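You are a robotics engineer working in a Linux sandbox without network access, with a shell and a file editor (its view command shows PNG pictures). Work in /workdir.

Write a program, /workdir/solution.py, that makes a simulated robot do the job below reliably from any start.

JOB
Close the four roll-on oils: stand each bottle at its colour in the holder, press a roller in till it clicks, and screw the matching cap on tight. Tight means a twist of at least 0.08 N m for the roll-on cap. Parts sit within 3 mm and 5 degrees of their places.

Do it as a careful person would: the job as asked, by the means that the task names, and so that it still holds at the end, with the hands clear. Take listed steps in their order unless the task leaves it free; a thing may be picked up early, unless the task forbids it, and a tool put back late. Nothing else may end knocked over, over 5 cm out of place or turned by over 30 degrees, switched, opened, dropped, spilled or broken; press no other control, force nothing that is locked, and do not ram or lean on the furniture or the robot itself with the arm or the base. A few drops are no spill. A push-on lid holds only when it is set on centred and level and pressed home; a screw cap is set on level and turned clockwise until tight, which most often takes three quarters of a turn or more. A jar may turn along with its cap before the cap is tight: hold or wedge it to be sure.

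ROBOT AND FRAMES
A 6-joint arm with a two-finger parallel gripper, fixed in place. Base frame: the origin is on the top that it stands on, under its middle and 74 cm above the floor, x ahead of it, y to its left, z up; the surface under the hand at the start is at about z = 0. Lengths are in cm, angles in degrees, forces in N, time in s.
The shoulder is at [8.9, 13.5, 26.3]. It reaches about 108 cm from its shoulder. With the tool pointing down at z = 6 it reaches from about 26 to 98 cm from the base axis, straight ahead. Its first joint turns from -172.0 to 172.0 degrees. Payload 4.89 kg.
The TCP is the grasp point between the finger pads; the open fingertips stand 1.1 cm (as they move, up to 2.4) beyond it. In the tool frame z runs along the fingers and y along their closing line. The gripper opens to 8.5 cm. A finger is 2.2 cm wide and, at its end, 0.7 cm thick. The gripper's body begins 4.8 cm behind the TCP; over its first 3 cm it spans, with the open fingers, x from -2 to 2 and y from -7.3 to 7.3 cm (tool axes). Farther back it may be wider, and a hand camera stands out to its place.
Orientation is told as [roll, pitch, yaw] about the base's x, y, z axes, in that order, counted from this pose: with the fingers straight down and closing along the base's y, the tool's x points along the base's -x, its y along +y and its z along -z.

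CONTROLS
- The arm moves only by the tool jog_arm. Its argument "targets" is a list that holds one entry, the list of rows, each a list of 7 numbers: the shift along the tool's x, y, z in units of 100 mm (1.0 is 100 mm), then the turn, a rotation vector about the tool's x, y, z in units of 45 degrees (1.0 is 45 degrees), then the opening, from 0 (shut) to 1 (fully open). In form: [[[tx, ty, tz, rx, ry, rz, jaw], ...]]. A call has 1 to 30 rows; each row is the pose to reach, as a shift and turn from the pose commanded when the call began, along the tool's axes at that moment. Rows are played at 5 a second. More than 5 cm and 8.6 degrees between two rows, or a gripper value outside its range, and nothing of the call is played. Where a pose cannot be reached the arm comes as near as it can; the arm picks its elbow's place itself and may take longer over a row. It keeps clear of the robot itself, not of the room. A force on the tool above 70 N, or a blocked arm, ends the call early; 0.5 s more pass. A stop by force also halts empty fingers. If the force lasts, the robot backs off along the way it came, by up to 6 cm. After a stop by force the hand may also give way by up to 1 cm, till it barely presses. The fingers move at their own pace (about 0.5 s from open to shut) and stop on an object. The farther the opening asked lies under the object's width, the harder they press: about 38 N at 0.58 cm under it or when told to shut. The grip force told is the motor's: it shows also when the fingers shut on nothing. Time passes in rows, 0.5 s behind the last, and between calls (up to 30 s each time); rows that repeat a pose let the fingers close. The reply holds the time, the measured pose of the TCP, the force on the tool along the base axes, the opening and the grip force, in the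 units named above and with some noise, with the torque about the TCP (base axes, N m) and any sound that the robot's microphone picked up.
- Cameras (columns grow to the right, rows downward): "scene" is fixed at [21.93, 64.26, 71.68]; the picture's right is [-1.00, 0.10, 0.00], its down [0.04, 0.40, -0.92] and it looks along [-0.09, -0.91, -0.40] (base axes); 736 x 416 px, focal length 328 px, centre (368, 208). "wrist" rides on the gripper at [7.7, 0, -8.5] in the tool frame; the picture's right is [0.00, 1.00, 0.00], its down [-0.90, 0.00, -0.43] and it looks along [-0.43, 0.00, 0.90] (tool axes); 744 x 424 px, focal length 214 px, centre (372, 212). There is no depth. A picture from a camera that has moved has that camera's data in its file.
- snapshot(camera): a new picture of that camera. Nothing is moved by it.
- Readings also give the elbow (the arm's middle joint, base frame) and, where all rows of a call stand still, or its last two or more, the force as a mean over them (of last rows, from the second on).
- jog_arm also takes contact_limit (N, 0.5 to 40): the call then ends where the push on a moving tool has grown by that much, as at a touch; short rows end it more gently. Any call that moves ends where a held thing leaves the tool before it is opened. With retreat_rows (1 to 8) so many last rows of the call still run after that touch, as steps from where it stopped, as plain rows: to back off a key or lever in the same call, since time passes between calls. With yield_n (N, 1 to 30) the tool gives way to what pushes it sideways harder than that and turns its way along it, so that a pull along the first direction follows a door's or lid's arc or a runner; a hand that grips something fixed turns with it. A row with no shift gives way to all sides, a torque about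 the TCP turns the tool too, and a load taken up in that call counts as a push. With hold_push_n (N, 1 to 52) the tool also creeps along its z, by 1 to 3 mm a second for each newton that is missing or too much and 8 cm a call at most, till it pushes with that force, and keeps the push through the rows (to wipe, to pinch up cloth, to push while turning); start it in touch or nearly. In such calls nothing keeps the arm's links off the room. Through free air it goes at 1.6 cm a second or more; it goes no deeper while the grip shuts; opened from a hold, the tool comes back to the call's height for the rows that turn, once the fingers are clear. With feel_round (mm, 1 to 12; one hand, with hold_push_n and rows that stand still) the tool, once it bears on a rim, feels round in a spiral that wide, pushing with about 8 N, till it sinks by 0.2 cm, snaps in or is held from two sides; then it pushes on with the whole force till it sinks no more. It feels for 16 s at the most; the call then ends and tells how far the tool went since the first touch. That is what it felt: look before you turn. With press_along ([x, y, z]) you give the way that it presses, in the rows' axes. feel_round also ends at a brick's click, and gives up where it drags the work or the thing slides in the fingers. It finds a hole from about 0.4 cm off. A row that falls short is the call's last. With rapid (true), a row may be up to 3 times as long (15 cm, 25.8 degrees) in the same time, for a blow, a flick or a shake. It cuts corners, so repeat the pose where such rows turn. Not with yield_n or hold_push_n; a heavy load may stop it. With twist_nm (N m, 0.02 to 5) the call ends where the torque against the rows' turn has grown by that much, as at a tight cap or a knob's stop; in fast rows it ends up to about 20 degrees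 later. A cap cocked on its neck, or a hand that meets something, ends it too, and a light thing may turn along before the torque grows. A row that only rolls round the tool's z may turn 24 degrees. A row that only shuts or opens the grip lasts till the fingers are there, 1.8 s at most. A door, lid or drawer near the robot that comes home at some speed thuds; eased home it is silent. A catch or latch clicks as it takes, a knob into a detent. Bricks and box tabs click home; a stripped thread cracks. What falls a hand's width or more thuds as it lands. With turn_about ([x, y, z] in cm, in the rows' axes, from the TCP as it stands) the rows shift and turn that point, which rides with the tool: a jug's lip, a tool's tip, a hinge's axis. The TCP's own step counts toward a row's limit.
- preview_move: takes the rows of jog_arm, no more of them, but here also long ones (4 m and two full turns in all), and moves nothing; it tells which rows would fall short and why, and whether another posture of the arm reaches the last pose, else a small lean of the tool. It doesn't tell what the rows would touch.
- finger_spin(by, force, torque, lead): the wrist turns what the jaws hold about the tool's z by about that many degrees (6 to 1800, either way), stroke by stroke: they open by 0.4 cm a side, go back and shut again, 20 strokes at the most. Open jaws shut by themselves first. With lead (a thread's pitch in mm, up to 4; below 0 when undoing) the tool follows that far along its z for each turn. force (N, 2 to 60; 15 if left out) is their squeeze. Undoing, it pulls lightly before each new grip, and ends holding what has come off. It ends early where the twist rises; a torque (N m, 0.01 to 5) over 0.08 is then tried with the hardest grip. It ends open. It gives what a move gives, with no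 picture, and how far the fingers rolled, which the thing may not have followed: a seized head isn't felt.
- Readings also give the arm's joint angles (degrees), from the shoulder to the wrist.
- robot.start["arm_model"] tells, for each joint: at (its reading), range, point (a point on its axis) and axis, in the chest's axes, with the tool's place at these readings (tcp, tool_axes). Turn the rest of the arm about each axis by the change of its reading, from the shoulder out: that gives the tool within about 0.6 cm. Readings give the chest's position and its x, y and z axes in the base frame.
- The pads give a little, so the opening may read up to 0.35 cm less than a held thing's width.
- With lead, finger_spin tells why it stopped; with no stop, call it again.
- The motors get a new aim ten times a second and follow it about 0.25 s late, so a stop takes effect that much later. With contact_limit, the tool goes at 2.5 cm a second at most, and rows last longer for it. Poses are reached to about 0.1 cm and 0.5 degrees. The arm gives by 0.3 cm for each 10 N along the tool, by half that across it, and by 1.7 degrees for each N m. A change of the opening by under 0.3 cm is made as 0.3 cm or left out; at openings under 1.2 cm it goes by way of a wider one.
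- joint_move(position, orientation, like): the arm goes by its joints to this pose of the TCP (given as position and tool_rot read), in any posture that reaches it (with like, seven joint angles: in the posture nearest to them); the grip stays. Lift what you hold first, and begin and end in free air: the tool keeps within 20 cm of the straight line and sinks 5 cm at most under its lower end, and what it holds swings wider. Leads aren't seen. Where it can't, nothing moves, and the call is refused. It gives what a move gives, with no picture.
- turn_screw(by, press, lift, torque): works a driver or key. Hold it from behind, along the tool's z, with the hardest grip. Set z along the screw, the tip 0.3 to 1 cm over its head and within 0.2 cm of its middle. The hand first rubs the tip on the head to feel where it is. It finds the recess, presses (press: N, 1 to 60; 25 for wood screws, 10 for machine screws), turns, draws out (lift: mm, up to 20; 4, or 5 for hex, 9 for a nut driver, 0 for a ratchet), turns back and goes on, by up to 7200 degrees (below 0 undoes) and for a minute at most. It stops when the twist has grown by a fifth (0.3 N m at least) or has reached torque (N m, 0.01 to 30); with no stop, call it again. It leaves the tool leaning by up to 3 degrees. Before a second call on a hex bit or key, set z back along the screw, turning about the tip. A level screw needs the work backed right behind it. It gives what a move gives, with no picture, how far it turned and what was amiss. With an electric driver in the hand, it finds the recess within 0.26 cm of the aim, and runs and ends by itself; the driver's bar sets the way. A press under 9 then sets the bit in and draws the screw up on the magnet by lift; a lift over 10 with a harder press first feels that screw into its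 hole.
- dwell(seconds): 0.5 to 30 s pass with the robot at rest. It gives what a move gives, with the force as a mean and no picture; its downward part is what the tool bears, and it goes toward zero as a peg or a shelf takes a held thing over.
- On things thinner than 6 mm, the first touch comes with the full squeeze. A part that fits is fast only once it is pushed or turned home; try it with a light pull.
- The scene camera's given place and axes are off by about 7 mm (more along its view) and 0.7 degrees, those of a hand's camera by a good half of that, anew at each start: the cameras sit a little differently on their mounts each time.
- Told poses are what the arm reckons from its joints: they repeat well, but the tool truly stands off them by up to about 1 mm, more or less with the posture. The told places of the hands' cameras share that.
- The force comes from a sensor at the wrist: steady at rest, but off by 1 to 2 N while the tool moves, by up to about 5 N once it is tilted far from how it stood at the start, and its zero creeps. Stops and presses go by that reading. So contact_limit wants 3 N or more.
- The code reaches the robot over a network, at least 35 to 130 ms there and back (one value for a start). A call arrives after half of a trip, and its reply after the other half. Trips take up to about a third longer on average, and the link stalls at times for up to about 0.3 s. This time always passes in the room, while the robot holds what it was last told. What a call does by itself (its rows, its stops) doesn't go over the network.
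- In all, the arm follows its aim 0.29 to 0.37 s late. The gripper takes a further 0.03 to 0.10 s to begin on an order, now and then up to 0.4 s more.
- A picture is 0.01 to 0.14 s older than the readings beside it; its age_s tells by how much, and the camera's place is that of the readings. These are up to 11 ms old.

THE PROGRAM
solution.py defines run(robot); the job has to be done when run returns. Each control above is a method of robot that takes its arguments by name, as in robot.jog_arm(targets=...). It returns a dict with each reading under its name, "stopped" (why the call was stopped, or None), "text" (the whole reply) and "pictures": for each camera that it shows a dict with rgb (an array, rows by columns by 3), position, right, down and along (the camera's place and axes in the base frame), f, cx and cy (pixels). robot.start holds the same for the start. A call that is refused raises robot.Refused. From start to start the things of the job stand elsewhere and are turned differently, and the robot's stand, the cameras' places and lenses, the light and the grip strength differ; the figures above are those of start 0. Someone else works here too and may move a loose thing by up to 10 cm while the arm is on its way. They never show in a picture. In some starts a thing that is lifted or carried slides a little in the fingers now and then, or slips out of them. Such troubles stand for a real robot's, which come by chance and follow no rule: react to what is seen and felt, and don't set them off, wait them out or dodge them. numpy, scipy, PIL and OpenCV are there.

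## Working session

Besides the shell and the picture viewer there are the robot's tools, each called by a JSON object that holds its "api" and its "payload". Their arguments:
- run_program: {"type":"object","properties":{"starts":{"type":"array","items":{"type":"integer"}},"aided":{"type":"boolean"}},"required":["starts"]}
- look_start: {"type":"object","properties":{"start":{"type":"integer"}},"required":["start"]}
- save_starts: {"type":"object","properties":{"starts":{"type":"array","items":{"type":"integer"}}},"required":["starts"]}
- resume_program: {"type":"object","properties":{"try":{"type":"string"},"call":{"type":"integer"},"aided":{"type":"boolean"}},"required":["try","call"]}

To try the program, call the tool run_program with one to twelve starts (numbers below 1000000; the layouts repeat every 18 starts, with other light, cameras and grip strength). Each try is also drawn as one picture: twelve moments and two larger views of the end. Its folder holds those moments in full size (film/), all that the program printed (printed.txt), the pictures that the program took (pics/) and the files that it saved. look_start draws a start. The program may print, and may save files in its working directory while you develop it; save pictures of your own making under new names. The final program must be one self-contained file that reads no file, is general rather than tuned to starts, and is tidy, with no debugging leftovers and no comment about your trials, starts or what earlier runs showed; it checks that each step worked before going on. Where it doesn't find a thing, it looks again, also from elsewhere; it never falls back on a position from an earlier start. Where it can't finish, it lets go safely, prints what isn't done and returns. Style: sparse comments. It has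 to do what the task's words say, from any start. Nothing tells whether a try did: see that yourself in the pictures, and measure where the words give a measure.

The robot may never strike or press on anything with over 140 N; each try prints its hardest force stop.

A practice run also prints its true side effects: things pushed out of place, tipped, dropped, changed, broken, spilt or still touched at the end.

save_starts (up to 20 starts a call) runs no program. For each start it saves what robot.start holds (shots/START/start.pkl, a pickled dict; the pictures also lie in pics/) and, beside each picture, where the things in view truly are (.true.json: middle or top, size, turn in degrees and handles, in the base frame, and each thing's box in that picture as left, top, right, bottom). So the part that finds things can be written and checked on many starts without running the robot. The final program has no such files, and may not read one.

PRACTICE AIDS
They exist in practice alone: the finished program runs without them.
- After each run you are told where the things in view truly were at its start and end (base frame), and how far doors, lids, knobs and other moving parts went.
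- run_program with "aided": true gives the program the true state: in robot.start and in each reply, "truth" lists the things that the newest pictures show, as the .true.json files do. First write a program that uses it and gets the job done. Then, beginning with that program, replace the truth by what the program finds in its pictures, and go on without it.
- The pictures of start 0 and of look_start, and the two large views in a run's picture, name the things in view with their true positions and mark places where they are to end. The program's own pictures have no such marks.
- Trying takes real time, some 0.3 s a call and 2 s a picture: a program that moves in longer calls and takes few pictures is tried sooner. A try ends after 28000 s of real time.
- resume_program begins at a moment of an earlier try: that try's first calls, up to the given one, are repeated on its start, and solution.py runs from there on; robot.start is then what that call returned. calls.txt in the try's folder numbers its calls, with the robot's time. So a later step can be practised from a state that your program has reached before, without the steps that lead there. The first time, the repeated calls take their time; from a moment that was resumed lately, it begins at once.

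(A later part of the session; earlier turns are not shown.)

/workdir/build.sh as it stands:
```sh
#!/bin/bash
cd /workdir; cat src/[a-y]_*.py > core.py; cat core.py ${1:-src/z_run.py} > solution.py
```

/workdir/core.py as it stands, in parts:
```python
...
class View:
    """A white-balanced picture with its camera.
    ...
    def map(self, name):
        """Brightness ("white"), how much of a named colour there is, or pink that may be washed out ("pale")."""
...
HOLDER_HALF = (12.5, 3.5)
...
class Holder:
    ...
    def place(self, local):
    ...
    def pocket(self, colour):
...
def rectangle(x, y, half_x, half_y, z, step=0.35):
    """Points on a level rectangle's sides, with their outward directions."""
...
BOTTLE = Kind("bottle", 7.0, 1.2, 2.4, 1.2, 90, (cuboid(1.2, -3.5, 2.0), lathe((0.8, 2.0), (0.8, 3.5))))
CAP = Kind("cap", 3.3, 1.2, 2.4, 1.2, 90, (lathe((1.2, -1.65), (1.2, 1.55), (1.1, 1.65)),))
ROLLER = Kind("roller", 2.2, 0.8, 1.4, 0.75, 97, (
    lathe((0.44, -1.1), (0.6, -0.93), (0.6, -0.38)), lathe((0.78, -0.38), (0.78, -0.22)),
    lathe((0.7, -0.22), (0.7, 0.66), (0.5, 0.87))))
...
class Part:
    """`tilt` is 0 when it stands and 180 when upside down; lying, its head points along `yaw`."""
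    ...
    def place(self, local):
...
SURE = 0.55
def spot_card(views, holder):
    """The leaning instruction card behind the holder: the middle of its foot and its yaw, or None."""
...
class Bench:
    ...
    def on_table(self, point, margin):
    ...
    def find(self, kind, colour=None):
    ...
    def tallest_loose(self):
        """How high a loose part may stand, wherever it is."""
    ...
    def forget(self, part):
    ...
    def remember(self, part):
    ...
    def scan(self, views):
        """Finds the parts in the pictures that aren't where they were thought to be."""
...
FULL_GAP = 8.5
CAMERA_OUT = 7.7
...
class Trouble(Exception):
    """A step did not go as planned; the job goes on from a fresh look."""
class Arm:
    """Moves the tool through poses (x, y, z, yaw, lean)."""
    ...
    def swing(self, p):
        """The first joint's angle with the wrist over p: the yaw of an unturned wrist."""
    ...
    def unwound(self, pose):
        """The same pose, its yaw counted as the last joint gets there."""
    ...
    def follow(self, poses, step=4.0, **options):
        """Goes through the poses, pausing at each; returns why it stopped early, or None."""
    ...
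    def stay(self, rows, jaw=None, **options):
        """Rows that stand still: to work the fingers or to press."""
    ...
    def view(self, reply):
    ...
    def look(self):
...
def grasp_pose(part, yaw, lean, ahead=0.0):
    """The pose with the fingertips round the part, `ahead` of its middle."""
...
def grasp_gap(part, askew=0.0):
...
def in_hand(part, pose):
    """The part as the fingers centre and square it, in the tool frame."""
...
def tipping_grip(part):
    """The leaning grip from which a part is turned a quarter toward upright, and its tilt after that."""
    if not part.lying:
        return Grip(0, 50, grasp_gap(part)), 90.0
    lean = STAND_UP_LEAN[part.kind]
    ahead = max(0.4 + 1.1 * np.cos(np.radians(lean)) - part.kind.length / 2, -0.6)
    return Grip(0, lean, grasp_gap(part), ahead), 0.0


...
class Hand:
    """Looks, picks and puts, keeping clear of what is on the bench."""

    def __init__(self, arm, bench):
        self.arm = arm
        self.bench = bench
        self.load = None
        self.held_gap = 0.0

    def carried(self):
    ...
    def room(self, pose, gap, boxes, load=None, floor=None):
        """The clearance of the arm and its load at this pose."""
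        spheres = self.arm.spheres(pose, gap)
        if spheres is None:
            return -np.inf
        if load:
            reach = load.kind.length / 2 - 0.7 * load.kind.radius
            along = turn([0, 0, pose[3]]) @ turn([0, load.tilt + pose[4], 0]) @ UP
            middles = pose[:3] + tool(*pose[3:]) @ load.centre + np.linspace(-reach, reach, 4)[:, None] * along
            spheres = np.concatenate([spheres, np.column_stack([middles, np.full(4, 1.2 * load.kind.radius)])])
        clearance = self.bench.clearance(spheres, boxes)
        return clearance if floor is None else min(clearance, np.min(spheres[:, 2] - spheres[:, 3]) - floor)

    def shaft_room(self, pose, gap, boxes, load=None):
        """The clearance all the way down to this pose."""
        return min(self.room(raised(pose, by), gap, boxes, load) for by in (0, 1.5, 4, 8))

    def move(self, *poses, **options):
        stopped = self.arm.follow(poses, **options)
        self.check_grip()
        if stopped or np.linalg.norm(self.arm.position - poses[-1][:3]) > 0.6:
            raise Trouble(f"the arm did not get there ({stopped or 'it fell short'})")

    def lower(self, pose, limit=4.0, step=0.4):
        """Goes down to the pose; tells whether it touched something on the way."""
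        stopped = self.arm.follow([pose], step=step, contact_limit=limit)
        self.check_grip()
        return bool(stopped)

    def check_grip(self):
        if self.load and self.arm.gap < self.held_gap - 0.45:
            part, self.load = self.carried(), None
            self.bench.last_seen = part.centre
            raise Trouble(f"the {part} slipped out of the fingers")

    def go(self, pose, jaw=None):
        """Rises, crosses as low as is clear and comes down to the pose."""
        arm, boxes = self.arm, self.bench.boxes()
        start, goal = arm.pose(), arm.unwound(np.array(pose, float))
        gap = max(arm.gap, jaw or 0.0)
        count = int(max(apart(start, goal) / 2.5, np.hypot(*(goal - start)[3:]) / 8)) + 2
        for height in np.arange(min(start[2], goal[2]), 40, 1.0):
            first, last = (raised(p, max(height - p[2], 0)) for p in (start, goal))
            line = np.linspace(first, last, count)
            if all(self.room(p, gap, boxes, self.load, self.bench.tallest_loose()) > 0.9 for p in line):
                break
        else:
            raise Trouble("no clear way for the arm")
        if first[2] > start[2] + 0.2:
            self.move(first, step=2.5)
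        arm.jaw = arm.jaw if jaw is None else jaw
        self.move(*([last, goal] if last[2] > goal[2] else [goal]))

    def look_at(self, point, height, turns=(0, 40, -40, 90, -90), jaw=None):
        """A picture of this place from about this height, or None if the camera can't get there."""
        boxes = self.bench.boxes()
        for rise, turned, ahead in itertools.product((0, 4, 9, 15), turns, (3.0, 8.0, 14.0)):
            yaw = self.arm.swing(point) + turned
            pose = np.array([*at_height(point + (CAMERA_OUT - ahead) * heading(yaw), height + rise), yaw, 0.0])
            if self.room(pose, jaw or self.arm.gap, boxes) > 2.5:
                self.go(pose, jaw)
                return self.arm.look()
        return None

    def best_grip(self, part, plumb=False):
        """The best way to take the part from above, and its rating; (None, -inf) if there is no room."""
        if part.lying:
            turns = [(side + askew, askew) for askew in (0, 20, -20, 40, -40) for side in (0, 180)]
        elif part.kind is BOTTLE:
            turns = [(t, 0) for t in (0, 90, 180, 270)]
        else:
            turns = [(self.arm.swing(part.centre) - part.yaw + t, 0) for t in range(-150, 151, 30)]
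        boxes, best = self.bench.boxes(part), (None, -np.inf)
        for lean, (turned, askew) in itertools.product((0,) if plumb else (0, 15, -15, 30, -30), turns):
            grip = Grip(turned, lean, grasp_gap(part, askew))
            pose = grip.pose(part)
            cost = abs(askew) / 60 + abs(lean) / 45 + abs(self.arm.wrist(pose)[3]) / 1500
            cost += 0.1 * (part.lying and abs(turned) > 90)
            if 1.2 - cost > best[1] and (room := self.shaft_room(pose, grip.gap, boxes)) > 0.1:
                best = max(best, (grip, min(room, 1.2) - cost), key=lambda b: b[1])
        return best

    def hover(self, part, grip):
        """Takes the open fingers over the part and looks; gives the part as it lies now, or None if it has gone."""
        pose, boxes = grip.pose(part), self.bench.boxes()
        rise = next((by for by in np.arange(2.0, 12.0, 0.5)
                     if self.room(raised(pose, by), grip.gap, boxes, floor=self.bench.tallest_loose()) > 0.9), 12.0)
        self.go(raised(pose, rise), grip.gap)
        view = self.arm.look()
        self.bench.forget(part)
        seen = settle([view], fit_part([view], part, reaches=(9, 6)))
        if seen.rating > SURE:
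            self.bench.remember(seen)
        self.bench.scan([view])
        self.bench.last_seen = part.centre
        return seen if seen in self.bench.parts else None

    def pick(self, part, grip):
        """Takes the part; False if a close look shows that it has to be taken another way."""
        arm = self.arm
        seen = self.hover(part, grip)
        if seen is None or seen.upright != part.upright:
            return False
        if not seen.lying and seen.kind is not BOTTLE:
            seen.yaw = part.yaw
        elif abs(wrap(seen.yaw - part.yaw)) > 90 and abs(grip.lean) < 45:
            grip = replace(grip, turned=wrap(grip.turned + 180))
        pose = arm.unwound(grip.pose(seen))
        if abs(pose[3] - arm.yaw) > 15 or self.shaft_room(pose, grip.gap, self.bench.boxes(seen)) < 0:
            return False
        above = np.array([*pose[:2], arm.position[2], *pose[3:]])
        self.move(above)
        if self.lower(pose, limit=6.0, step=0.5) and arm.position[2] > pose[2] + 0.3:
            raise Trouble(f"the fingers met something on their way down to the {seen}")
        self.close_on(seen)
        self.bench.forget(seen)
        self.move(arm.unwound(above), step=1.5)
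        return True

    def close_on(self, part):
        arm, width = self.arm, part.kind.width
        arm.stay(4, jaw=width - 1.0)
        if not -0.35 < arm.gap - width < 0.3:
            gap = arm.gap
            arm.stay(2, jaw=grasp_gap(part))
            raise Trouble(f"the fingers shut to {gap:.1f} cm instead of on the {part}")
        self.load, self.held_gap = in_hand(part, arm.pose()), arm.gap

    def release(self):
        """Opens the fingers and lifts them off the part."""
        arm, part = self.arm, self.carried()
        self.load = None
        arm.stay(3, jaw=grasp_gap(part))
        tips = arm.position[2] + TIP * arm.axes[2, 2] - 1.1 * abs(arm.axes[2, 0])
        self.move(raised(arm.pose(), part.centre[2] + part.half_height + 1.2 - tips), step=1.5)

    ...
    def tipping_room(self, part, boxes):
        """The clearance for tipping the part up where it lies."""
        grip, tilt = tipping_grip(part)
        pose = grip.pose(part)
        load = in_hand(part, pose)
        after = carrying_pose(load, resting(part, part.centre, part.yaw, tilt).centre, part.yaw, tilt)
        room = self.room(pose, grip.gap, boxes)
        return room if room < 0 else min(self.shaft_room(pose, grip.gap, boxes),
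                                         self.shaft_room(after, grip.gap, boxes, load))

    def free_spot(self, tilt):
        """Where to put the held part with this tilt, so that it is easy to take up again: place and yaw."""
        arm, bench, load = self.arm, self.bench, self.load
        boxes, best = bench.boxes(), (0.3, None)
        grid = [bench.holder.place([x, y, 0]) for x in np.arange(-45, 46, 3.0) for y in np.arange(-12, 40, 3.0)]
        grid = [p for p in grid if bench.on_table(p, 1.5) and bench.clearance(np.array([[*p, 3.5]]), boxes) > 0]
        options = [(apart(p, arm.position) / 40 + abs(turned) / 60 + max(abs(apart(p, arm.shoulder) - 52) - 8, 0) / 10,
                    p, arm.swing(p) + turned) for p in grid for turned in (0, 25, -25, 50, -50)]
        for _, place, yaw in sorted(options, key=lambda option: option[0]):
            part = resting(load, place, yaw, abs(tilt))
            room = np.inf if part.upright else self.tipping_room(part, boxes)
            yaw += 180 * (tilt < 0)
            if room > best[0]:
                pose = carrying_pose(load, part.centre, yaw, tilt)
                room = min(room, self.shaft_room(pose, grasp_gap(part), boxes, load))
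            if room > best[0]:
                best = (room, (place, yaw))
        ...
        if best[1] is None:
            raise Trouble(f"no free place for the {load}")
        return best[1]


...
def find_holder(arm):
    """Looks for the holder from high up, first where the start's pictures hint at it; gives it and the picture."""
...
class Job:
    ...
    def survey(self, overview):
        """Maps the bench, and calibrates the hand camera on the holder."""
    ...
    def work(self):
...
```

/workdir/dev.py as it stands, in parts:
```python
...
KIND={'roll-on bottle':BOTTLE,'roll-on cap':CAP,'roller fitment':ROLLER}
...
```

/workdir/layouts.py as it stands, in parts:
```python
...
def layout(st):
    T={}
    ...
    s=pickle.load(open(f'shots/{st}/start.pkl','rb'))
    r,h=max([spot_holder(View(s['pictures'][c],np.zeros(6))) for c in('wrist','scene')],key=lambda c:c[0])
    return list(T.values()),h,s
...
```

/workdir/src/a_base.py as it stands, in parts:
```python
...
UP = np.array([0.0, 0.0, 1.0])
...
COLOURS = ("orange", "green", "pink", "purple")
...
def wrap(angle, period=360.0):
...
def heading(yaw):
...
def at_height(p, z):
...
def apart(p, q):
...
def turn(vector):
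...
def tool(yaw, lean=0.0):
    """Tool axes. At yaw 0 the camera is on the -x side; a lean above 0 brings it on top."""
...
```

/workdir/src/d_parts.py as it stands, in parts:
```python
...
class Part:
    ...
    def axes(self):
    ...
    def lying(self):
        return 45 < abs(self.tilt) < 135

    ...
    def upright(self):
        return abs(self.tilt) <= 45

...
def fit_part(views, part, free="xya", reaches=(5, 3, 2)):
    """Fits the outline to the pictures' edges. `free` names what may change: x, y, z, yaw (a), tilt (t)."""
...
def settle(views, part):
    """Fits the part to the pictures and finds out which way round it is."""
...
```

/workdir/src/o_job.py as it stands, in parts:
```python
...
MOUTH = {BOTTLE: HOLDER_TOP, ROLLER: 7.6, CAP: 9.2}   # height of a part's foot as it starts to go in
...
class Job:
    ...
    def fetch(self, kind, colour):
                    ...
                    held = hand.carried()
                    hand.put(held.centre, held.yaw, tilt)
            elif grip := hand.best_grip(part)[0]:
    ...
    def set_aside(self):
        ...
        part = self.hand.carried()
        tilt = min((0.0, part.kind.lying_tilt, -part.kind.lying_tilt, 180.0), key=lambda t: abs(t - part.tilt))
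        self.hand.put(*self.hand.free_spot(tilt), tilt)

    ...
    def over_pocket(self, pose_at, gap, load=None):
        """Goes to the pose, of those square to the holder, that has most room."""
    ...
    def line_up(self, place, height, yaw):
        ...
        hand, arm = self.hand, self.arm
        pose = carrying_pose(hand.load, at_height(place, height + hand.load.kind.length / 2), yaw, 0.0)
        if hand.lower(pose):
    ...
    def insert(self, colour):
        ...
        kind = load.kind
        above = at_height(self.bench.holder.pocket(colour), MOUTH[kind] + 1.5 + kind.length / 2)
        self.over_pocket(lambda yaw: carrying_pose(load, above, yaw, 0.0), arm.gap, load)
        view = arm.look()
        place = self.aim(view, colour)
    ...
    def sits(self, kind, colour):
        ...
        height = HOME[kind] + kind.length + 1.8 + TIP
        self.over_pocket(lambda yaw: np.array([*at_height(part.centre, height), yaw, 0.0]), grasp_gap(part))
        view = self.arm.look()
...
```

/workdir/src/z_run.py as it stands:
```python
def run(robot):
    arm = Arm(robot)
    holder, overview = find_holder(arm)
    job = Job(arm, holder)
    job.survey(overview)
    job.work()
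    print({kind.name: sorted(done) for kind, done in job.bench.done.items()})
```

```bash
cd /workdir && cat > t12.py <<'E'
from layouts import *
class R: pass
for st in range(18):
    if st==9: continue
    T,h,s=layout(st)
    if st==4: h.x+=6.2
    r=R(); r.start=s; arm=Arm(r); job=Job(arm,h); b=job.bench; hand=job.hand
    L=[t for t in T if 'leaf' in t['name']]
    if L: b.card=(at_height(L[0]['centre'],0)+turn([0,0,L[0]['yaw']])@[0,-9.65,0],wrap(L[0]['yaw']-180))
    else: b.card=spot_card([arm.view(s),View(s['pictures']['scene'],np.zeros(6))],h)
    for t in T:
        if t['name'] in KIND:
            k=KIND[t['name']]; b.parts.append(Part(k,COLOURS[len(b.find(k))%4] if k is not ROLLER else 'white',np.array(t['centre'],float),t['yaw'],t['tilt']))
        elif 'leaf' not in t['name']: b.block=(*t['centre'][:2],t['yaw'],5.5,5.5,1.8)
    b.trodden += [p.centre for p in b.parts] + list(h.place(rectangle(0, 0, *HOLDER_HALF, 0)[0]))
    o=['%.1f'%hand.best_grip(p,True)[1] for p in b.find(BOTTLE)]
    for p in b.find(BOTTLE): b.forget(p)
    b.done[BOTTLE]=set(COLOURS); b.done[ROLLER]=set(COLOURS[:3])
    t0=time.time()
    for p in b.parts:
        rs=[]
        for y in range(0,180,15):
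            p.yaw=y; rs.append(hand.best_grip(p)[1])
        if min(rs)<0.6: o.append('\n     %s %s %s'%(p.kind.name,p.centre,np.round(rs,1)))
    t1=time.time()
    for k in (ROLLER,CAP):
      for sgn in (1,-1):
        p=replace(b.find(k)[0],yaw=0,tilt=k.lying_tilt); arm.position=p.centre; hand.load=in_hand(p,grasp_pose(p,0 if sgn>0 else 180,0))
        try: pl,y=hand.free_spot(sgn*k.lying_tilt); o.append('| %s %.0f'%(pl[:2].round(),wrap(y-arm.swing(pl))))
        except Trouble as e: o.append(str(e))
    print(st,'card' if b.card else 'NOCARD',*o,'t %.1f %.1f'%(t1-t0,time.time()-t1))
E
python3 t12.py
```

```text
0 card 1.2 1.2 1.2 1.2 
     roller [ 32.  -17.    0.7] [ 0.1  0.1 -0.4  0.1  0.3  0.6  0.9  1.   1.1  0.8  0.6  0.4] | [ 66. -20.] 0 | [ 57. -14.] -155 | [ 66. -20.] 0 | [ 57. -14.] -155 t 0.7 0.7
1 card 1.2 1.2 1.1 1.2 
     roller [ 36.8 -34.8   0.7] [-0.9 -0.1 -0.2  0.2  0.4  0.7  0.8  0.8  0.4  0.1  0.  -0.2] 
     roller [ 27.5 -22.1   0.7] [ 0.4 -0.   0.3  0.5  0.8  0.9  1.1  1.1  1.   0.8  0.4  0.3] 
     roller [ 21.7 -22.8   0.7] [0.8 0.8 1.1 0.8 0.8 0.5 0.8 0.8 1.1 0.8 0.7 0.7] | [ 64. -29.] 0 | [ 61. -35.] -130 | [ 61. -23.] 0 | [ 61. -23.] 130 t 0.9 0.5
2 card 1.2 1.2 1.2 1.2 
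     roller [ 55.5 -34.5   0.7] [-0.2 -0.5 -0.1  0.1  0.4  0.7  0.8  0.7  0.4  0.1 -0.2 -0.7] 
     roller [ 17.5 -35.    0.7] [ 1.1  0.8  0.5  0.4 -0.2 -0.3  0.1 -0.3 -0.2  0.4  0.5  0.8] 
     roller [ 45.4 -34.9   0.7] [-0.2  0.3  0.1  0.4  0.6  0.8  0.8  0.8  0.6  0.4  0.2 -0.4] | [ 53. -13.] 25 | [ 53. -13.] -155 | [ 59. -16.] 50 | [ 59. -16.] -130 t 1.3 0.8
3 card 1.2 1.2 1.2 1.2 
     cap [ 38.  -21.4   1.2] [0.7 0.4 0.8 0.8 1.1 1.1 1.1 1.1 1.1 1.1 0.8 0.7] 
     roller [ 32.2 -38.7   0.8] [ 0.5  0.4 -0.3 -1.1 -0.3  0.3  0.4  0.8  0.9  1.1  0.9  0.8] 
     roller [ 18.2 -32.5   0.7] [ 0.6  0.1 -0.2 -0.3 -1.2 -inf -inf -inf -1.1 -0.3 -0.2  0.1] | [ 59. -41.] 50 | [ 59. -41.] -130 | [ 53. -41.] 50 | [ 53. -41.] -130 t 1.1 0.6
4 card 1.2 1.2 1.2 1.1 
     roller [ 24.3 -14.7   0.7] [0.8 0.8 0.8 0.5 0.4 0.7 0.8 0.8 0.8 0.8 0.8 0.8] 
     cap [ 45.9 -20.1   1.2] [-inf -0.6 -0.2  0.2  0.5  0.8  0.9  0.8  0.7  0.4 -0.2 -0.6] 
     roller [ 34.1 -23.5   0.7] [ 0.8  0.5  0.2  0.3 -0.1  0.3  0.5  0.8  0.8  0.9  1.1  0.9] | [ 29. -20.] -50 | [ 29. -20.] 130 | [ 26. -23.] -50 | [ 26. -23.] 130 t 0.9 0.9
5 card 1.2 1.2 1.2 1.2 
     roller [ 37.7 -22.6   0.7] [ 1.   0.8  0.5  0.1 -0.4 -0.6 -0.4  0.2  0.4  0.7  0.7  1.1] 
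     roller [ 60.9 -18.3   0.7] [-inf -inf -0.8 -0.3 -0.1  0.1  0.6  0.1 -0.1 -0.3 -0.9 -inf] 
     roller [ 47.2 -32.1   0.7] [0.5 0.8 0.8 1.1 0.8 0.5 0.3 0.4 0.8 1.  0.8 1.1] | [ 34. -12.] -50 | [ 34. -12.] 130 | [37. -6.] -50 | [37. -6.] 130 t 1.2 1.0
6 card 1.2 1.2 1.2 1.2 | [ 58. -12.] 50 | [ 58. -12.] -130 | [ 58. -12.] 50 | [ 58. -12.] -130 t 0.5 0.7
7 card 1.2 1.2 1.2 1.2 
     roller [ 15.9 -28.    0.7] [0.8 0.5 0.4 0.8 1.1 0.8 0.5 0.8 0.8 0.8 0.9 0.8] 
     cap [ 58.5 -21.    1.2] [0.3 0.4 0.4 0.5 0.8 1.1 1.1 1.1 0.8 0.5 0.4 0.3] 
     cap [ 50.5 -20.8   1.2] [0.4 0.4 0.5 0.7 0.8 1.1 1.1 1.1 0.9 0.7 0.4 0.5] 
     roller [ 21.2 -20.2   0.7] [0.7 0.7 0.8 0.5 0.1 0.1 0.2 0.4 0.8 0.8 0.8 0.8] | [ 67. -16.] -25 | [ 67. -16.] 155 | [ 64. -16.] -25 | [ 64. -16.] 155 t 0.9 0.3
8 card 1.2 1.2 1.2 1.2 
     roller [ 55.8 -35.1   0.7] [-inf -0.8 -0.3  0.2  0.4  0.6  0.8  0.6  0.4  0.1 -0.3 -0.8] 
     roller [ 34.3 -25.9   0.7] [-0.  -0.3 -0.7 -1.  -inf  0.   0.1  0.1  0.2  0.3  0.3  0.3] 
     roller [ 45.3 -22.5   0.7] [0.1 0.4 0.4 0.6 0.8 1.  1.1 1.  0.8 0.6 0.4 0.4] | [ 70. -23.] -50 | [ 70. -23.] 130 | [40. -8.] -25 | [40. -8.] 155 t 1.3 0.9
10 card 1.2 1.2 1.2 1.2 
     roller [ 40.2 -35.4   0.7] [-0.2  0.   0.2  0.3  0.5  0.7  0.8  0.8  0.5  0.3 -0.  -0.5] | [ 56. -11.] 50 | [ 56. -11.] -130 | [ 56. -11.] 50 | [ 56. -11.] -130 t 0.7 0.7
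11 card 1.2 1.2 1.2 1.2 
     roller [ 40.4 -32.9   0.7] [ 0.3  0.2  0.2  0.5  0.   0.1 -0.  -0.6 -inf -inf -0.3  0.1] 
     roller [ 42.7 -23.    0.7] [-0.2 -0.5 -0.2  0.2  0.4  0.7  0.9  1.   0.7  0.7  0.4  0. ] | [ 67. -17.] 25 | [ 67. -17.] -155 | [ 70. -17.] 25 | [ 70. -17.] -155 t 1.0 0.7
12 card 1.2 1.2 1.2 1.2 
     roller [ 35.3 -23.2   0.7] [0.9 0.8 0.8 0.5 0.2 0.1 0.1 0.2 0.  0.2 0.6 0.8] 
     roller [ 39.1 -23.1   0.7] [1.2 0.8 0.7 0.5 0.1 0.1 0.2 0.  0.4 0.5 0.8 1.1] 
     roller [ 56.2 -36.4   0.7] [0.3 0.8 0.6 0.7 1.  0.7 0.7 0.8 1.1 0.8 0.8 0.4] | [ 51. -11.] 50 | [ 51. -11.] -130 | [45. -8.] 0 | [45. -8.] -130 t 0.8 0.6
13 card 1.2 1.2 1.2 1.2 
     roller [ 12.4 -52.4   0.7] [1.  0.9 1.1 1.  0.8 0.7 0.4 0.3 0.8 0.8 0.9 0.8] | [ 35. -62.] -50 | [ 35. -62.] 130 | [ 35. -62.] -50 | [ 35. -62.] 130 t 0.5 0.8
14 card 1.2 1.2 1.2 1.2 
     roller [ 49.8 -28.7   0.7] [-inf -inf -1.4 -0.6 -0.4 -0.2  0.3 -0.2 -0.5 -0.6 -inf -inf] 
     cap [ 70.4 -17.9   1.2] [1.2 1.2 1.2 1.2 1.1 1.1 0.9 0.8 0.5 0.5 0.3 0.8] 
     roller [ 31.1 -38.9   0.7] [ 1.1  0.8  0.8  0.5  0.1 -0.1  0.4  0.6  0.8  0.7  0.7  0.8] 
     roller [ 17.6 -25.3   0.7] [0.8 0.5 0.3 0.1 0.4 0.8 0.8 0.8 0.8 0.8 0.8 0.8] | [ 28. -20.] -50 | [ 28. -20.] 130 | [ 25. -29.] -25 | [ 25. -29.] 155 t 1.2 0.7
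15 card 1.2 1.2 1.2 1.2 
     roller [ 35.  -25.9   0.7] [0.7 1.  1.1 1.1 0.8 0.6 0.5 0.2 0.3 0.2 0.2 0.5] | [ 68. -17.] 0 | [35. -8.] 130 | [ 68. -17.] 0 | [41. -5.] 155 t 0.4 0.6
16 card 1.2 1.2 1.2 1.2 
     roller [ 32.3 -18.6   0.7] [-inf -1.2 -0.4  0.2  0.3  0.5  0.7  0.5 -0.  -0.2 -0.9 -inf] 
     roller [ 52.5 -17.4   0.7] [-inf -1.1 -0.5  0.1  0.2  0.4  0.8  0.4  0.2  0.  -0.5 -1.2] | [ 76. -14.] -50 | [ 76. -14.] 130 | [ 76. -11.] -50 | [ 76. -11.] 130 t 1.0 0.8
17 card 1.2 1.2 1.2 1.2 
     roller [ 27.5 -32.4   0.7] [1.1 0.8 0.6 0.5 0.7 0.5 0.8 1.  1.1 1.1 1.1 1.1] 
     roller [ 15.2 -41.8   0.7] [ 0.7  0.5  0.5  0.1  0.1 -0.5 -0.2 -0.4 -0.   0.2  0.4  0.8] 
     roller [ 16.7 -37.7   0.7] [ 0.2 -0.2 -0.4 -1.3 -inf -inf -0.5 -0.2 -0.   0.1  0.3  0.3] | [ 34. -68.] -50 | [ 34. -68.] 130 | [ 34. -68.] -50 | [ 34. -68.] 130 t 1.1 0.3
```

```bash
cd /workdir && cat > src/n_hand.py <<'E'
# ---------------------------------------------------------------- looking, picking and putting

TIP = 2.4                                          # fingertips beyond the TCP, nearly shut
TIP_HEIGHT = {BOTTLE: 3.6, CAP: 1.3, ROLLER: 1.0}  # on a standing part
TIPPING_LEAN = {BOTTLE: 50, CAP: 55, ROLLER: 60}
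PLAY = 1.4                                         # how much wider than a part the fingers open


def raised(pose, by):
    return pose + [0, 0, by, 0, 0]


@dataclass
class Grip:
    """A way to take a part: the tool's yaw against the part's, and the fingertips `ahead` of its middle."""
    turned: float = 0.0
    lean: float = 0.0
    play: float = PLAY
    ahead: float = 0.0

    def span(self, part):
        askew = np.radians(self.turned if part.lying else 0.0)
        return float(2 * part.kind.radius * abs(np.cos(askew)) + part.kind.length * abs(np.sin(askew)))

    def gap(self, part):
        return self.span(part) + self.play

    def pose(self, part):
        yaw, slant = part.yaw + self.turned, abs(np.sin(np.radians(self.lean)))
        height = 0.2 + 1.1 * slant if part.lying else TIP_HEIGHT[part.kind] + 0.5 * slant
        tips = part.centre + (height - part.half_height) * UP + self.ahead * heading(yaw)
        return np.array([*(tips - TIP * tool(yaw, self.lean)[:, 2]), yaw, self.lean])


def tipping_grip(part):
    """The leaning grip from which a part is turned a quarter toward upright, and its tilt after that."""
    if not part.lying:
        return Grip(lean=50), 90.0
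    lean = TIPPING_LEAN[part.kind]
    return Grip(lean=lean, ahead=max(0.4 + 1.1 * np.cos(np.radians(lean)) - part.kind.length / 2, -0.6)), 0.0


def in_hand(part, pose):
    """The part as the fingers centre and square it, told from the tool."""
    centre = (part.centre - pose[:3]) @ tool(*pose[3:]) * [1, 0, 1]
    yaw = 90.0 * round(wrap(part.yaw - pose[3]) / 90) if part.lying else 0.0
    return replace(part, centre=centre, yaw=yaw, tilt=part.tilt - pose[4])


def carrying_pose(load, part):
    """The pose that brings the load to where the part is."""
    yaw, lean = part.yaw - load.yaw, part.tilt - load.tilt
    return np.array([*(part.centre - tool(yaw, lean) @ load.centre), yaw, lean])


def resting(part, place, yaw, tilt, level=0.0):
    part = replace(part, yaw=yaw, tilt=tilt)
    return replace(part, centre=at_height(place, level + part.half_height))


class Hand:
    """Looks, picks and puts, keeping clear of what is on the bench."""

    def __init__(self, arm, bench):
        self.arm = arm
        self.bench = bench
        self.load = None
        self.held_gap = 0.0

    def carried(self):
        arm, load = self.arm, self.load
        return replace(load, centre=arm.position + arm.axes @ load.centre,
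                       yaw=load.yaw + arm.yaw, tilt=load.tilt + arm.lean)

    def room(self, pose, gap, boxes, load=None, floor=None):
        """The clearance of the arm and its load at this pose."""
        spheres = self.arm.spheres(pose, gap)
        if spheres is None:
            return -np.inf
        if load:
            reach = load.kind.length / 2 - load.kind.radius
            along = turn([0, 0, load.yaw + pose[3]]) @ turn([0, load.tilt + pose[4], 0]) @ UP
            middles = pose[:3] + tool(*pose[3:]) @ load.centre + np.linspace(-reach, reach, 4)[:, None] * along
            spheres = np.concatenate([spheres, np.column_stack([middles, np.full(4, 1.3 * load.kind.radius)])])
        clearance = self.bench.clearance(spheres, boxes)
        return clearance if floor is None else min(clearance, np.min(spheres[:, 2] - spheres[:, 3]) - floor)

    def shaft_room(self, pose, gap, boxes, load=None):
        """The clearance all the way down to this pose."""
        return min(self.room(raised(pose, by), gap, boxes, load) for by in (0, 1.5, 4, 8))

    def move(self, *poses, **options):
        stopped = self.arm.follow(poses, **options)
        self.check_grip()
        if stopped or np.linalg.norm(self.arm.position - poses[-1][:3]) > 0.6:
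            raise Trouble(f"the arm did not get there ({stopped or 'it fell short'})")

    def lower(self, pose, limit=4.0, step=0.4):
        """Goes down to the pose; tells whether it touched something on the way."""
        stopped = self.arm.follow([pose], step=step, contact_limit=limit)
        self.check_grip()
        return bool(stopped)

    def check_grip(self):
        if self.load and self.arm.gap < self.load.kind.width - 0.5:
            part, self.load = self.carried(), None
            self.bench.last_seen = part.centre
            raise Trouble(f"the {part} slipped out of the fingers")

    def go(self, pose, jaw=None):
        """Rises, crosses as low as is clear and comes down to the pose."""
        arm, boxes = self.arm, self.bench.boxes()
        start, goal = arm.pose(), arm.unwound(pose)
        gap = max(arm.gap, jaw or 0.0)
        count = int(max(apart(start, goal) / 2.5, np.hypot(*(goal - start)[3:]) / 8)) + 2
        for height in np.arange(min(start[2], goal[2]), 40, 1.0):
            first, last = (raised(p, max(height - p[2], 0)) for p in (start, goal))
            line = np.linspace(first, last, count)
            if all(self.room(p, gap, boxes, self.load, self.bench.tallest_loose()) > 0.9 for p in line):
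                break
        else:
            raise Trouble("no clear way for the arm")
        if first[2] > start[2] + 0.2:
            self.move(first, step=2.5)
        arm.jaw = arm.jaw if jaw is None else jaw
        self.move(*([last, goal] if last[2] > goal[2] else [goal]))

    def look_at(self, point, height, turns=(0, 40, -40, 90, -90)):
        """A picture of this place from about this height, or None if the camera can't get there."""
        boxes = self.bench.boxes()
        for rise, turned, ahead in itertools.product((0, 4, 9, 15), turns, (3.0, 8.0, 14.0)):
            yaw = self.arm.swing(point) + turned
            pose = np.array([*at_height(point + (CAMERA_OUT - ahead) * heading(yaw), height + rise), yaw, 0.0])
            if self.room(pose, FULL_GAP, boxes) > 2.5:
                self.go(pose, FULL_GAP)
                return self.arm.look()
        return None

    def best_grip(self, part, plumb=False):
        """The best way to take the part from above, and its rating; (None, -inf) if there is no room."""
        if part.lying:
            turns = [(side + askew, abs(askew) / 60 + side / 1800) for askew in (0, 15, -15, 30, -30) for side in (0, 180)]
            turns += [(side + askew, 0.7 + abs(askew) / 50) for askew in (0, 15, -15, 30, -30) for side in (90, -90)
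                      if part.kind is not BOTTLE]
        elif part.kind is BOTTLE:
            turns = [(t, 0.0) for t in (0, 90, 180, 270)]
        else:
            turns = [(self.arm.swing(part.centre) - part.yaw + t, 0.0) for t in range(-150, 151, 30)]
        boxes, best = self.bench.boxes(part), (None, -np.inf)
        leans = (0,) if plumb else (0, 15, -15, 30, -30)
        for lean, play, (turned, cost) in itertools.product(leans, (PLAY, 0.7), turns):
            grip = Grip(turned, lean, play)
            pose = grip.pose(part)
            cost += abs(lean) / 60 + 0.7 * (PLAY - play) + abs(wrap(pose[3] - self.arm.swing(pose))) / 1500
            if 1.0 - cost > best[1] and (room := self.shaft_room(pose, grip.gap(part), boxes)) > 0.1:
                best = max(best, (grip, min(room, 1.0) - cost), key=lambda b: b[1])
        return best

    def hover(self, part, grip):
        """Takes the open fingers over the part and looks; gives the part as it lies now, or None if it has gone."""
        bench = self.bench
        pose, gap, boxes = grip.pose(part), grip.gap(part), bench.boxes()
        rise = next((by for by in np.arange(2.0, 12.0, 0.5)
                     if self.room(raised(pose, by), gap, boxes, floor=bench.tallest_loose()) > 0.9), 12.0)
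        self.go(raised(pose, rise), gap)
        view = self.arm.look()
        bench.forget(part)
        bench.last_seen = part.centre
        seen = settle([view], fit_part([view], part, reaches=(9, 6)))
        if seen.rating > SURE:
            bench.remember(seen)
        bench.scan([view])
        return seen if seen in bench.parts else None

    def pick(self, part, grip):
        """Takes the part; False if a close look shows that it has to be taken another way."""
        arm = self.arm
        seen = self.hover(part, grip)
        if seen is None or seen.upright != part.upright:
            return False
        if abs(wrap(seen.yaw - part.yaw)) > 90 and abs(grip.lean) < 45:
            grip = replace(grip, turned=grip.turned + 180)
        pose = arm.unwound(grip.pose(seen))
        if abs(pose[3] - arm.yaw) > 20 or self.shaft_room(pose, grip.gap(seen), self.bench.boxes(seen)) < 0.05:
            return False
        above = np.array([*pose[:2], arm.position[2], *pose[3:]])
        self.move(above)
        if self.lower(pose, limit=6.0, step=0.5) and arm.position[2] > pose[2] + 0.3:
            raise Trouble(f"the fingers met something on their way down to the {seen}")
        self.close_on(seen, grip)
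        self.bench.forget(seen)
        self.move(above, step=1.5)
        return True

    def close_on(self, part, grip):
        arm = self.arm
        arm.stay(4, jaw=part.kind.width - 1.0)
        if not part.kind.width - 0.35 < (gap := arm.gap) < grip.span(part) + 0.25:
            arm.stay(2, jaw=grip.gap(part))
            raise Trouble(f"the fingers shut to {gap:.1f} cm instead of on the {part}")
        self.load = in_hand(part, arm.pose())

    def release(self):
        """Opens the fingers and lifts them off the part."""
        arm, part = self.arm, self.carried()
        self.load = None
        arm.stay(3, jaw=arm.gap + PLAY)
        tips = arm.position[2] + TIP * arm.axes[2, 2] - 1.1 * abs(arm.axes[2, 0])
        self.move(raised(arm.pose(), part.centre[2] + part.half_height + 1.2 - tips), step=1.5)

    def put(self, part):
        """Sets the load down on the table, as this part."""
        pose = carrying_pose(self.load, part)
        self.go(raised(pose, 1.6))
        self.lower(raised(self.arm.unwound(pose), -0.12), limit=3.0, step=0.3)
        self.bench.remember(replace(part, laid=True))
        self.release()

    def tipping_room(self, part, boxes):
        """The clearance for tipping the part up where it lies."""
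        grip, tilt = tipping_grip(part)
        pose, gap = grip.pose(part), grip.gap(part)
        if (room := self.room(pose, gap, boxes)) < 0:
            return room
        load = in_hand(part, pose)
        after = carrying_pose(load, resting(part, part.centre, part.yaw, tilt))
        return min(self.shaft_room(pose, gap, boxes), self.shaft_room(after, gap, boxes, load))

    def free_spot(self, tilt):
        """The load as it would rest with this tilt in a place where it is easy to take up again."""
        arm, bench, load = self.arm, self.bench, self.load
        boxes, best = bench.boxes(), (0.3, None)
        grid = [bench.holder.place([x, y, 0]) for x in np.arange(-45, 46, 3.0) for y in np.arange(-12, 40, 3.0)]
        grid = [p for p in grid if bench.on_table(p, 1.5) and bench.clearance(np.array([[*p, 3.5]]), boxes) > 0]
        options = [(apart(p, arm.position) / 40 + abs(turned) / 60 + max(abs(apart(p, arm.shoulder) - 52) - 8, 0) / 10,
                    p, arm.swing(p) + turned) for p in grid for turned in (0, 25, -25, 50, -50)]
        for _, place, yaw in sorted(options, key=lambda option: option[0]):
            part = resting(load, place, yaw, tilt)
            room = np.inf if part.upright else self.tipping_room(part, boxes)
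            if room > best[0]:
                room = min(room, self.shaft_room(carrying_pose(load, part), arm.gap + PLAY, boxes, load))
            best = max(best, (room, part), key=lambda b: b[0])
            if room > 2.0:
                break
        if best[1] is None:
            raise Trouble(f"no free place for the {load}")
        return best[1]


E
python3 - <<'E'
s=open('/workdir/src/d_parts.py').read()
s=s.replace("return 45 < abs(self.tilt) < 135","return 45 < self.tilt < 135").replace("return abs(self.tilt) <= 45","return self.tilt <= 45")
open('/workdir/src/d_parts.py','w').write(s)
s=open('/workdir/src/o_job.py').read()
s=s.replace("hand.put(held.centre, held.yaw, tilt)","hand.put(resting(held, held.centre, held.yaw, tilt))")
s=s.replace("""(0.0, part.kind.lying_tilt, -part.kind.lying_tilt, 180.0)""","(0.0, part.kind.lying_tilt, 180.0)")
s=s.replace("self.hand.put(*self.hand.free_spot(tilt), tilt)","self.hand.put(self.hand.free_spot(tilt))")
s=s.replace("carrying_pose(hand.load, at_height(place, height + hand.load.kind.length / 2), yaw, 0.0)","carrying_pose(hand.load, resting(hand.load, place, yaw, 0.0, height))")
s=s.replace("""        above = at_height(self.bench.holder.pocket(colour), MOUTH[kind] + 1.5 + kind.length / 2)
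        self.over_pocket(lambda yaw: carrying_pose(load, above, yaw, 0.0), arm.gap, load)
""","""        place = self.bench.holder.pocket(colour)
        self.over_pocket(lambda yaw: carrying_pose(load, resting(load, place, yaw, 0.0, MOUTH[kind] + 1.5)), arm.gap, load)
""")
s=s.replace("yaw, 0.0]), grasp_gap(part))","yaw, 0.0]), 4.0)")
open('/workdir/src/o_job.py','w').write(s)
s=open('/workdir/t12.py').read()
s=s.replace("grasp_pose(p,0 if sgn>0 else 180,0)","Grip(0 if sgn>0 else 180).pose(p)").replace("pl,y=hand.free_spot(sgn*k.lying_tilt);","arm.gap=k.width; q=hand.free_spot(k.lying_tilt); pl,y=q.centre,q.yaw;").replace("min(rs)<0.6","min(rs)<-0.3")
open('/workdir/t12.py','w').write(s)
E
./build.sh; python3 t12.py
```

```text
0 card 1.0 1.0 1.0 1.0 | [ 66. -20.] 0 | [ 57. -14.] 25 | [ 66. -20.] 0 | [ 57. -14.] 25 t 0.8 0.6
1 card 1.0 1.0 1.0 1.0 | [ 64. -29.] 0 | [ 61. -35.] 50 | [ 61. -23.] 0 | [ 61. -23.] -50 t 1.2 0.5
2 card 1.0 1.0 1.0 1.0 | [ 53. -13.] 25 | [ 53. -13.] 25 | [ 59. -16.] 50 | [ 59. -16.] 50 t 1.6 0.8
3 card 1.0 1.0 1.0 1.0 
     roller [ 18.2 -32.5   0.7] [ 0.6  0.3  0.1 -0.6 -0.7 -0.4 -0.1 -0.4 -0.7 -0.6  0.1  0.3] | [ 59. -41.] 50 | [ 59. -41.] 50 | [ 53. -41.] 50 | [ 53. -41.] 50 t 1.6 0.5
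4 card 1.0 1.0 1.0 0.9 | [ 29. -20.] -50 | [ 29. -20.] -50 | [ 26. -23.] -50 | [ 26. -23.] -50 t 1.1 0.8
5 card 1.0 1.0 1.0 1.0 
     roller [ 60.9 -18.3   0.7] [-0.  -0.3 -0.6 -0.4  0.2  0.4  0.6  0.4  0.2 -0.4 -0.6 -0.3] | [ 34. -12.] -50 | [ 34. -12.] -50 | [37. -6.] -50 | [37. -6.] -50 t 1.6 0.9
6 card 1.0 1.0 1.0 1.0 | [ 58. -12.] 50 | [ 58. -12.] 50 | [ 58. -12.] 50 | [ 58. -12.] 50 t 0.6 0.6
7 card 1.0 1.0 1.0 1.0 | [ 67. -16.] -25 | [ 67. -16.] -25 | [ 64. -16.] -25 | [ 64. -16.] -25 t 1.1 0.3
8 card 1.0 1.0 1.0 1.0 
     roller [ 34.3 -25.9   0.7] [ 0.1 -0.2 -0.5 -0.2 -0.2  0.   0.1  0.   0.1  0.4  0.3  0.1] | [ 70. -23.] -50 | [ 70. -23.] -50 | [40. -8.] -25 | [40. -8.] -25 t 1.8 1.0
10 card 1.0 1.0 1.0 1.0 | [ 56. -11.] 50 | [ 56. -11.] 50 | [ 56. -11.] 50 | [ 56. -11.] 50 t 1.0 0.7
11 card 1.0 1.0 1.0 1.0 
     roller [ 40.4 -32.9   0.7] [ 0.3  0.2  0.3  0.5  0.3  0.  -0.2 -0.7 -0.4 -0.2 -0.2  0.1] | [ 67. -17.] 25 | [ 67. -17.] 25 | [ 70. -17.] 25 | [ 70. -17.] 25 t 1.6 0.8
12 card 1.0 1.0 1.0 1.0 | [ 51. -11.] 50 | [ 51. -11.] 50 | [45. -8.] 0 | [45. -8.] 50 t 1.2 0.7
13 card 1.0 1.0 1.0 1.0 | [ 35. -62.] -50 | [ 35. -62.] -50 | [ 35. -62.] -50 | [ 35. -62.] -50 t 0.7 0.9
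14 card 1.0 1.0 1.0 1.0 
     roller [ 49.8 -28.7   0.7] [-0.3 -0.6 -0.9 -0.7 -0.2  0.   0.3  0.  -0.2 -0.8 -0.9 -0.6] | [ 28. -20.] -50 | [ 28. -20.] -50 | [ 25. -29.] -25 | [ 25. -29.] -25 t 2.4 0.7
15 card 1.0 1.0 1.0 1.0 | [ 68. -17.] 0 | [35. -8.] -50 | [ 68. -17.] 0 | [41. -5.] -25 t 0.7 0.6
16 card 1.0 1.0 1.0 1.0 
     roller [ 32.3 -18.6   0.7] [ 0.  -0.3 -0.6 -0.   0.2  0.5  0.7  0.4  0.1 -0.4 -0.5 -0.2] 
     roller [ 52.5 -17.4   0.7] [ 0.  -0.2 -0.5 -0.1  0.2  0.5  0.7  0.5  0.2 -0.1 -0.5 -0.2] | [ 76. -14.] -50 | [ 76. -14.] -50 | [ 76. -11.] -50 | [ 76. -11.] -50 t 1.8 0.9
17 card 1.0 1.0 1.0 1.0 
     roller [ 16.7 -37.7   0.7] [ 0.2 -0.  -0.6 -0.5 -0.1 -0.2 -0.5 -0.2 -0.1  0.3  0.4  0.4] | [ 34. -68.] -50 | [ 34. -68.] -50 | [ 34. -68.] -50 | [ 34. -68.] -50 t 1.8 0.3
```

```bash
cd /workdir && ls runs/004_start1/pics | head -8; cat runs/004_start1/pics/$(ls runs/004_start1/pics | grep json | sed -n 3p) | head -c 700; df -h . | tail -1
cat > src/z_dev.py <<'E'
import pickle, time, traceback
KIND={'roll-on bottle':BOTTLE,'roll-on cap':CAP,'roller fitment':ROLLER}
DEV = dict(truth=[], shots=[], depth=0, stack=[], job=None, calls=0)
def f2(v): return '[' + ' '.join('%.2f' % x for x in v) + ']'
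def desc(p):
    if isinstance(p, Part): return '%s%s y%.0f t%.0f r%.2f' % (p, f2(p.centre), p.yaw, p.tilt, p.rating)
    if isinstance(p, Kind): return p.name
    if isinstance(p, np.ndarray): return f2(p)
    if isinstance(p, View): return 'view'
    if isinstance(p, float): return '%.2f' % p
    if isinstance(p, Grip): return 'Grip(%.0f,%.0f,%.1f)' % (p.turned, p.lean, p.play)
    return str(p)[:60]
def vs_truth(p):
    T = [t for t in DEV['truth'] or [] if KIND.get(t['name']) is p.kind]
    if not T: return ''
    t = min(T, key=lambda t: np.linalg.norm(t['centre'] - p.centre))
    return ' TRUE-est %s tilt %s' % (f2(t['centre'] - p.centre), t['tilt'])
def log(*a): print('  ' * DEV['depth'] + ' '.join(map(str, a)))
class Proxy:
    def __init__(self, robot): self._r = robot; self.start = robot.start; self.Refused = robot.Refused
    def __getattr__(self, name):
        def call(**kw):
            r = getattr(self._r, name)(**kw); DEV['calls'] += 1
            job = DEV['job']
            if name == 'snapshot':
                DEV['truth'] = r.get('truth'); arm = DEV['arm']
                load = job and job.hand.load
                DEV['shots'].append(dict(call=DEV['calls'], tag='/'.join(DEV['stack']), pic={k: v for k, v in r['pictures'][kw['camera']].items() if k != 'rgb'}, truth=r.get('truth'), mount=arm.mount.copy(),
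                    reply={k: v for k, v in arm.reply.items() if k not in ('pictures', 'truth')}, load=load and (load.kind.name, load.colour, load.centre, load.yaw, load.tilt)))
                log('#%d look' % DEV['calls'], ('held ' + desc(job.hand.carried()) + vs_truth(job.hand.carried())) if load else '')
            elif r['stopped'] or r.get('heard') or name != 'jog_arm' or 'hold_push_n' in kw:
                extra = [l for l in r['text'].split('\n') if not l.startswith(('time_s', 'position', 'tool_rot', 'ft_f', 'wrist_t', 'finger_', 'joint', 'elbow', 'chest', 'stopped'))]
                log('#%d' % DEV['calls'], name, {k: v for k, v in kw.items() if k != 'targets'}, r['position'], r['ft_force'], r['finger_gap'], str(r['stopped'])[:70], extra)
            return r
        return call
def trace(cls, name):
    fn = getattr(cls, name)
    def wrapped(self, *a, **k):
        log('>', name, *[desc(x) for x in a if not callable(x)]); DEV['depth'] += 1; DEV['stack'].append(name)
        try:
            r = fn(self, *a, **k)
            if r is not None and not isinstance(r, View): log('=', desc(r) + (vs_truth(r) if isinstance(r, Part) else ''))
            hand = DEV['job'].hand
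            if name in ('line_up', 'insert') and hand.load: log('foot', f2(hand.carried().foot), 'lean %.2f' % hand.arm.lean)
            if name == 'close_on': log('gap', hand.arm.gap, 'force', hand.arm.reply['finger_force'], 'load', desc(hand.load))
            return r
        finally: DEV['depth'] -= 1; DEV['stack'].pop()
    setattr(cls, name, wrapped)
for n in 'survey fit insert aim line_up press_roller screw_cap sits recover set_aside'.split(): trace(Job, n)
for n in 'hover pick close_on put look_at'.split(): trace(Hand, n)
def run(robot):
    robot = Proxy(robot); t0 = time.process_time()
    DEV['arm'] = arm = Arm(robot); job = None
    try:
        holder, overview = find_holder(arm)
        DEV['job'] = job = Job(arm, holder)
        job.survey(overview); b = job.bench
        print(b.holder, f2(arm.mount), b.card, b.block)
        for p in b.parts: print(desc(p))
        job.work()
    except Exception: traceback.print_exc(file=__import__('sys').stdout)
    pickle.dump(dict(shots=DEV['shots'], holder=job and (job.bench.holder.x, job.bench.holder.y, job.bench.holder.yaw, job.bench.holder.colours)), open('shots.pkl', 'wb'))
    print('END', job and {kind.name: len(done) for kind, done in job.bench.done.items()}, 'time', arm.reply['time_s'], 'cpu %.0f' % (time.process_time() - t0), 'calls', DEV['calls'], 'pics', len(DEV['shots']))
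E
./build.sh src/z_dev.py; python3 -c "import solution"
```

```text
000_scene.json
000_scene.png
000_wrist.json
000_wrist.png
002_wrist.json
002_wrist.png
005_wrist.json
005_wrist.png
{"position": [37.7, -27.5, 20.38], "right": [-0.0002, 1.0, -0.0011], "down": [0.903, 0.0006, 0.4297], "along": [0.4297, -0.0009, -0.903], "f": 213.7, "cx": 372.0, "cy": 212.0, "age_s": 0.041}/dev/vda        252G  1.8G   80G   3% /
```

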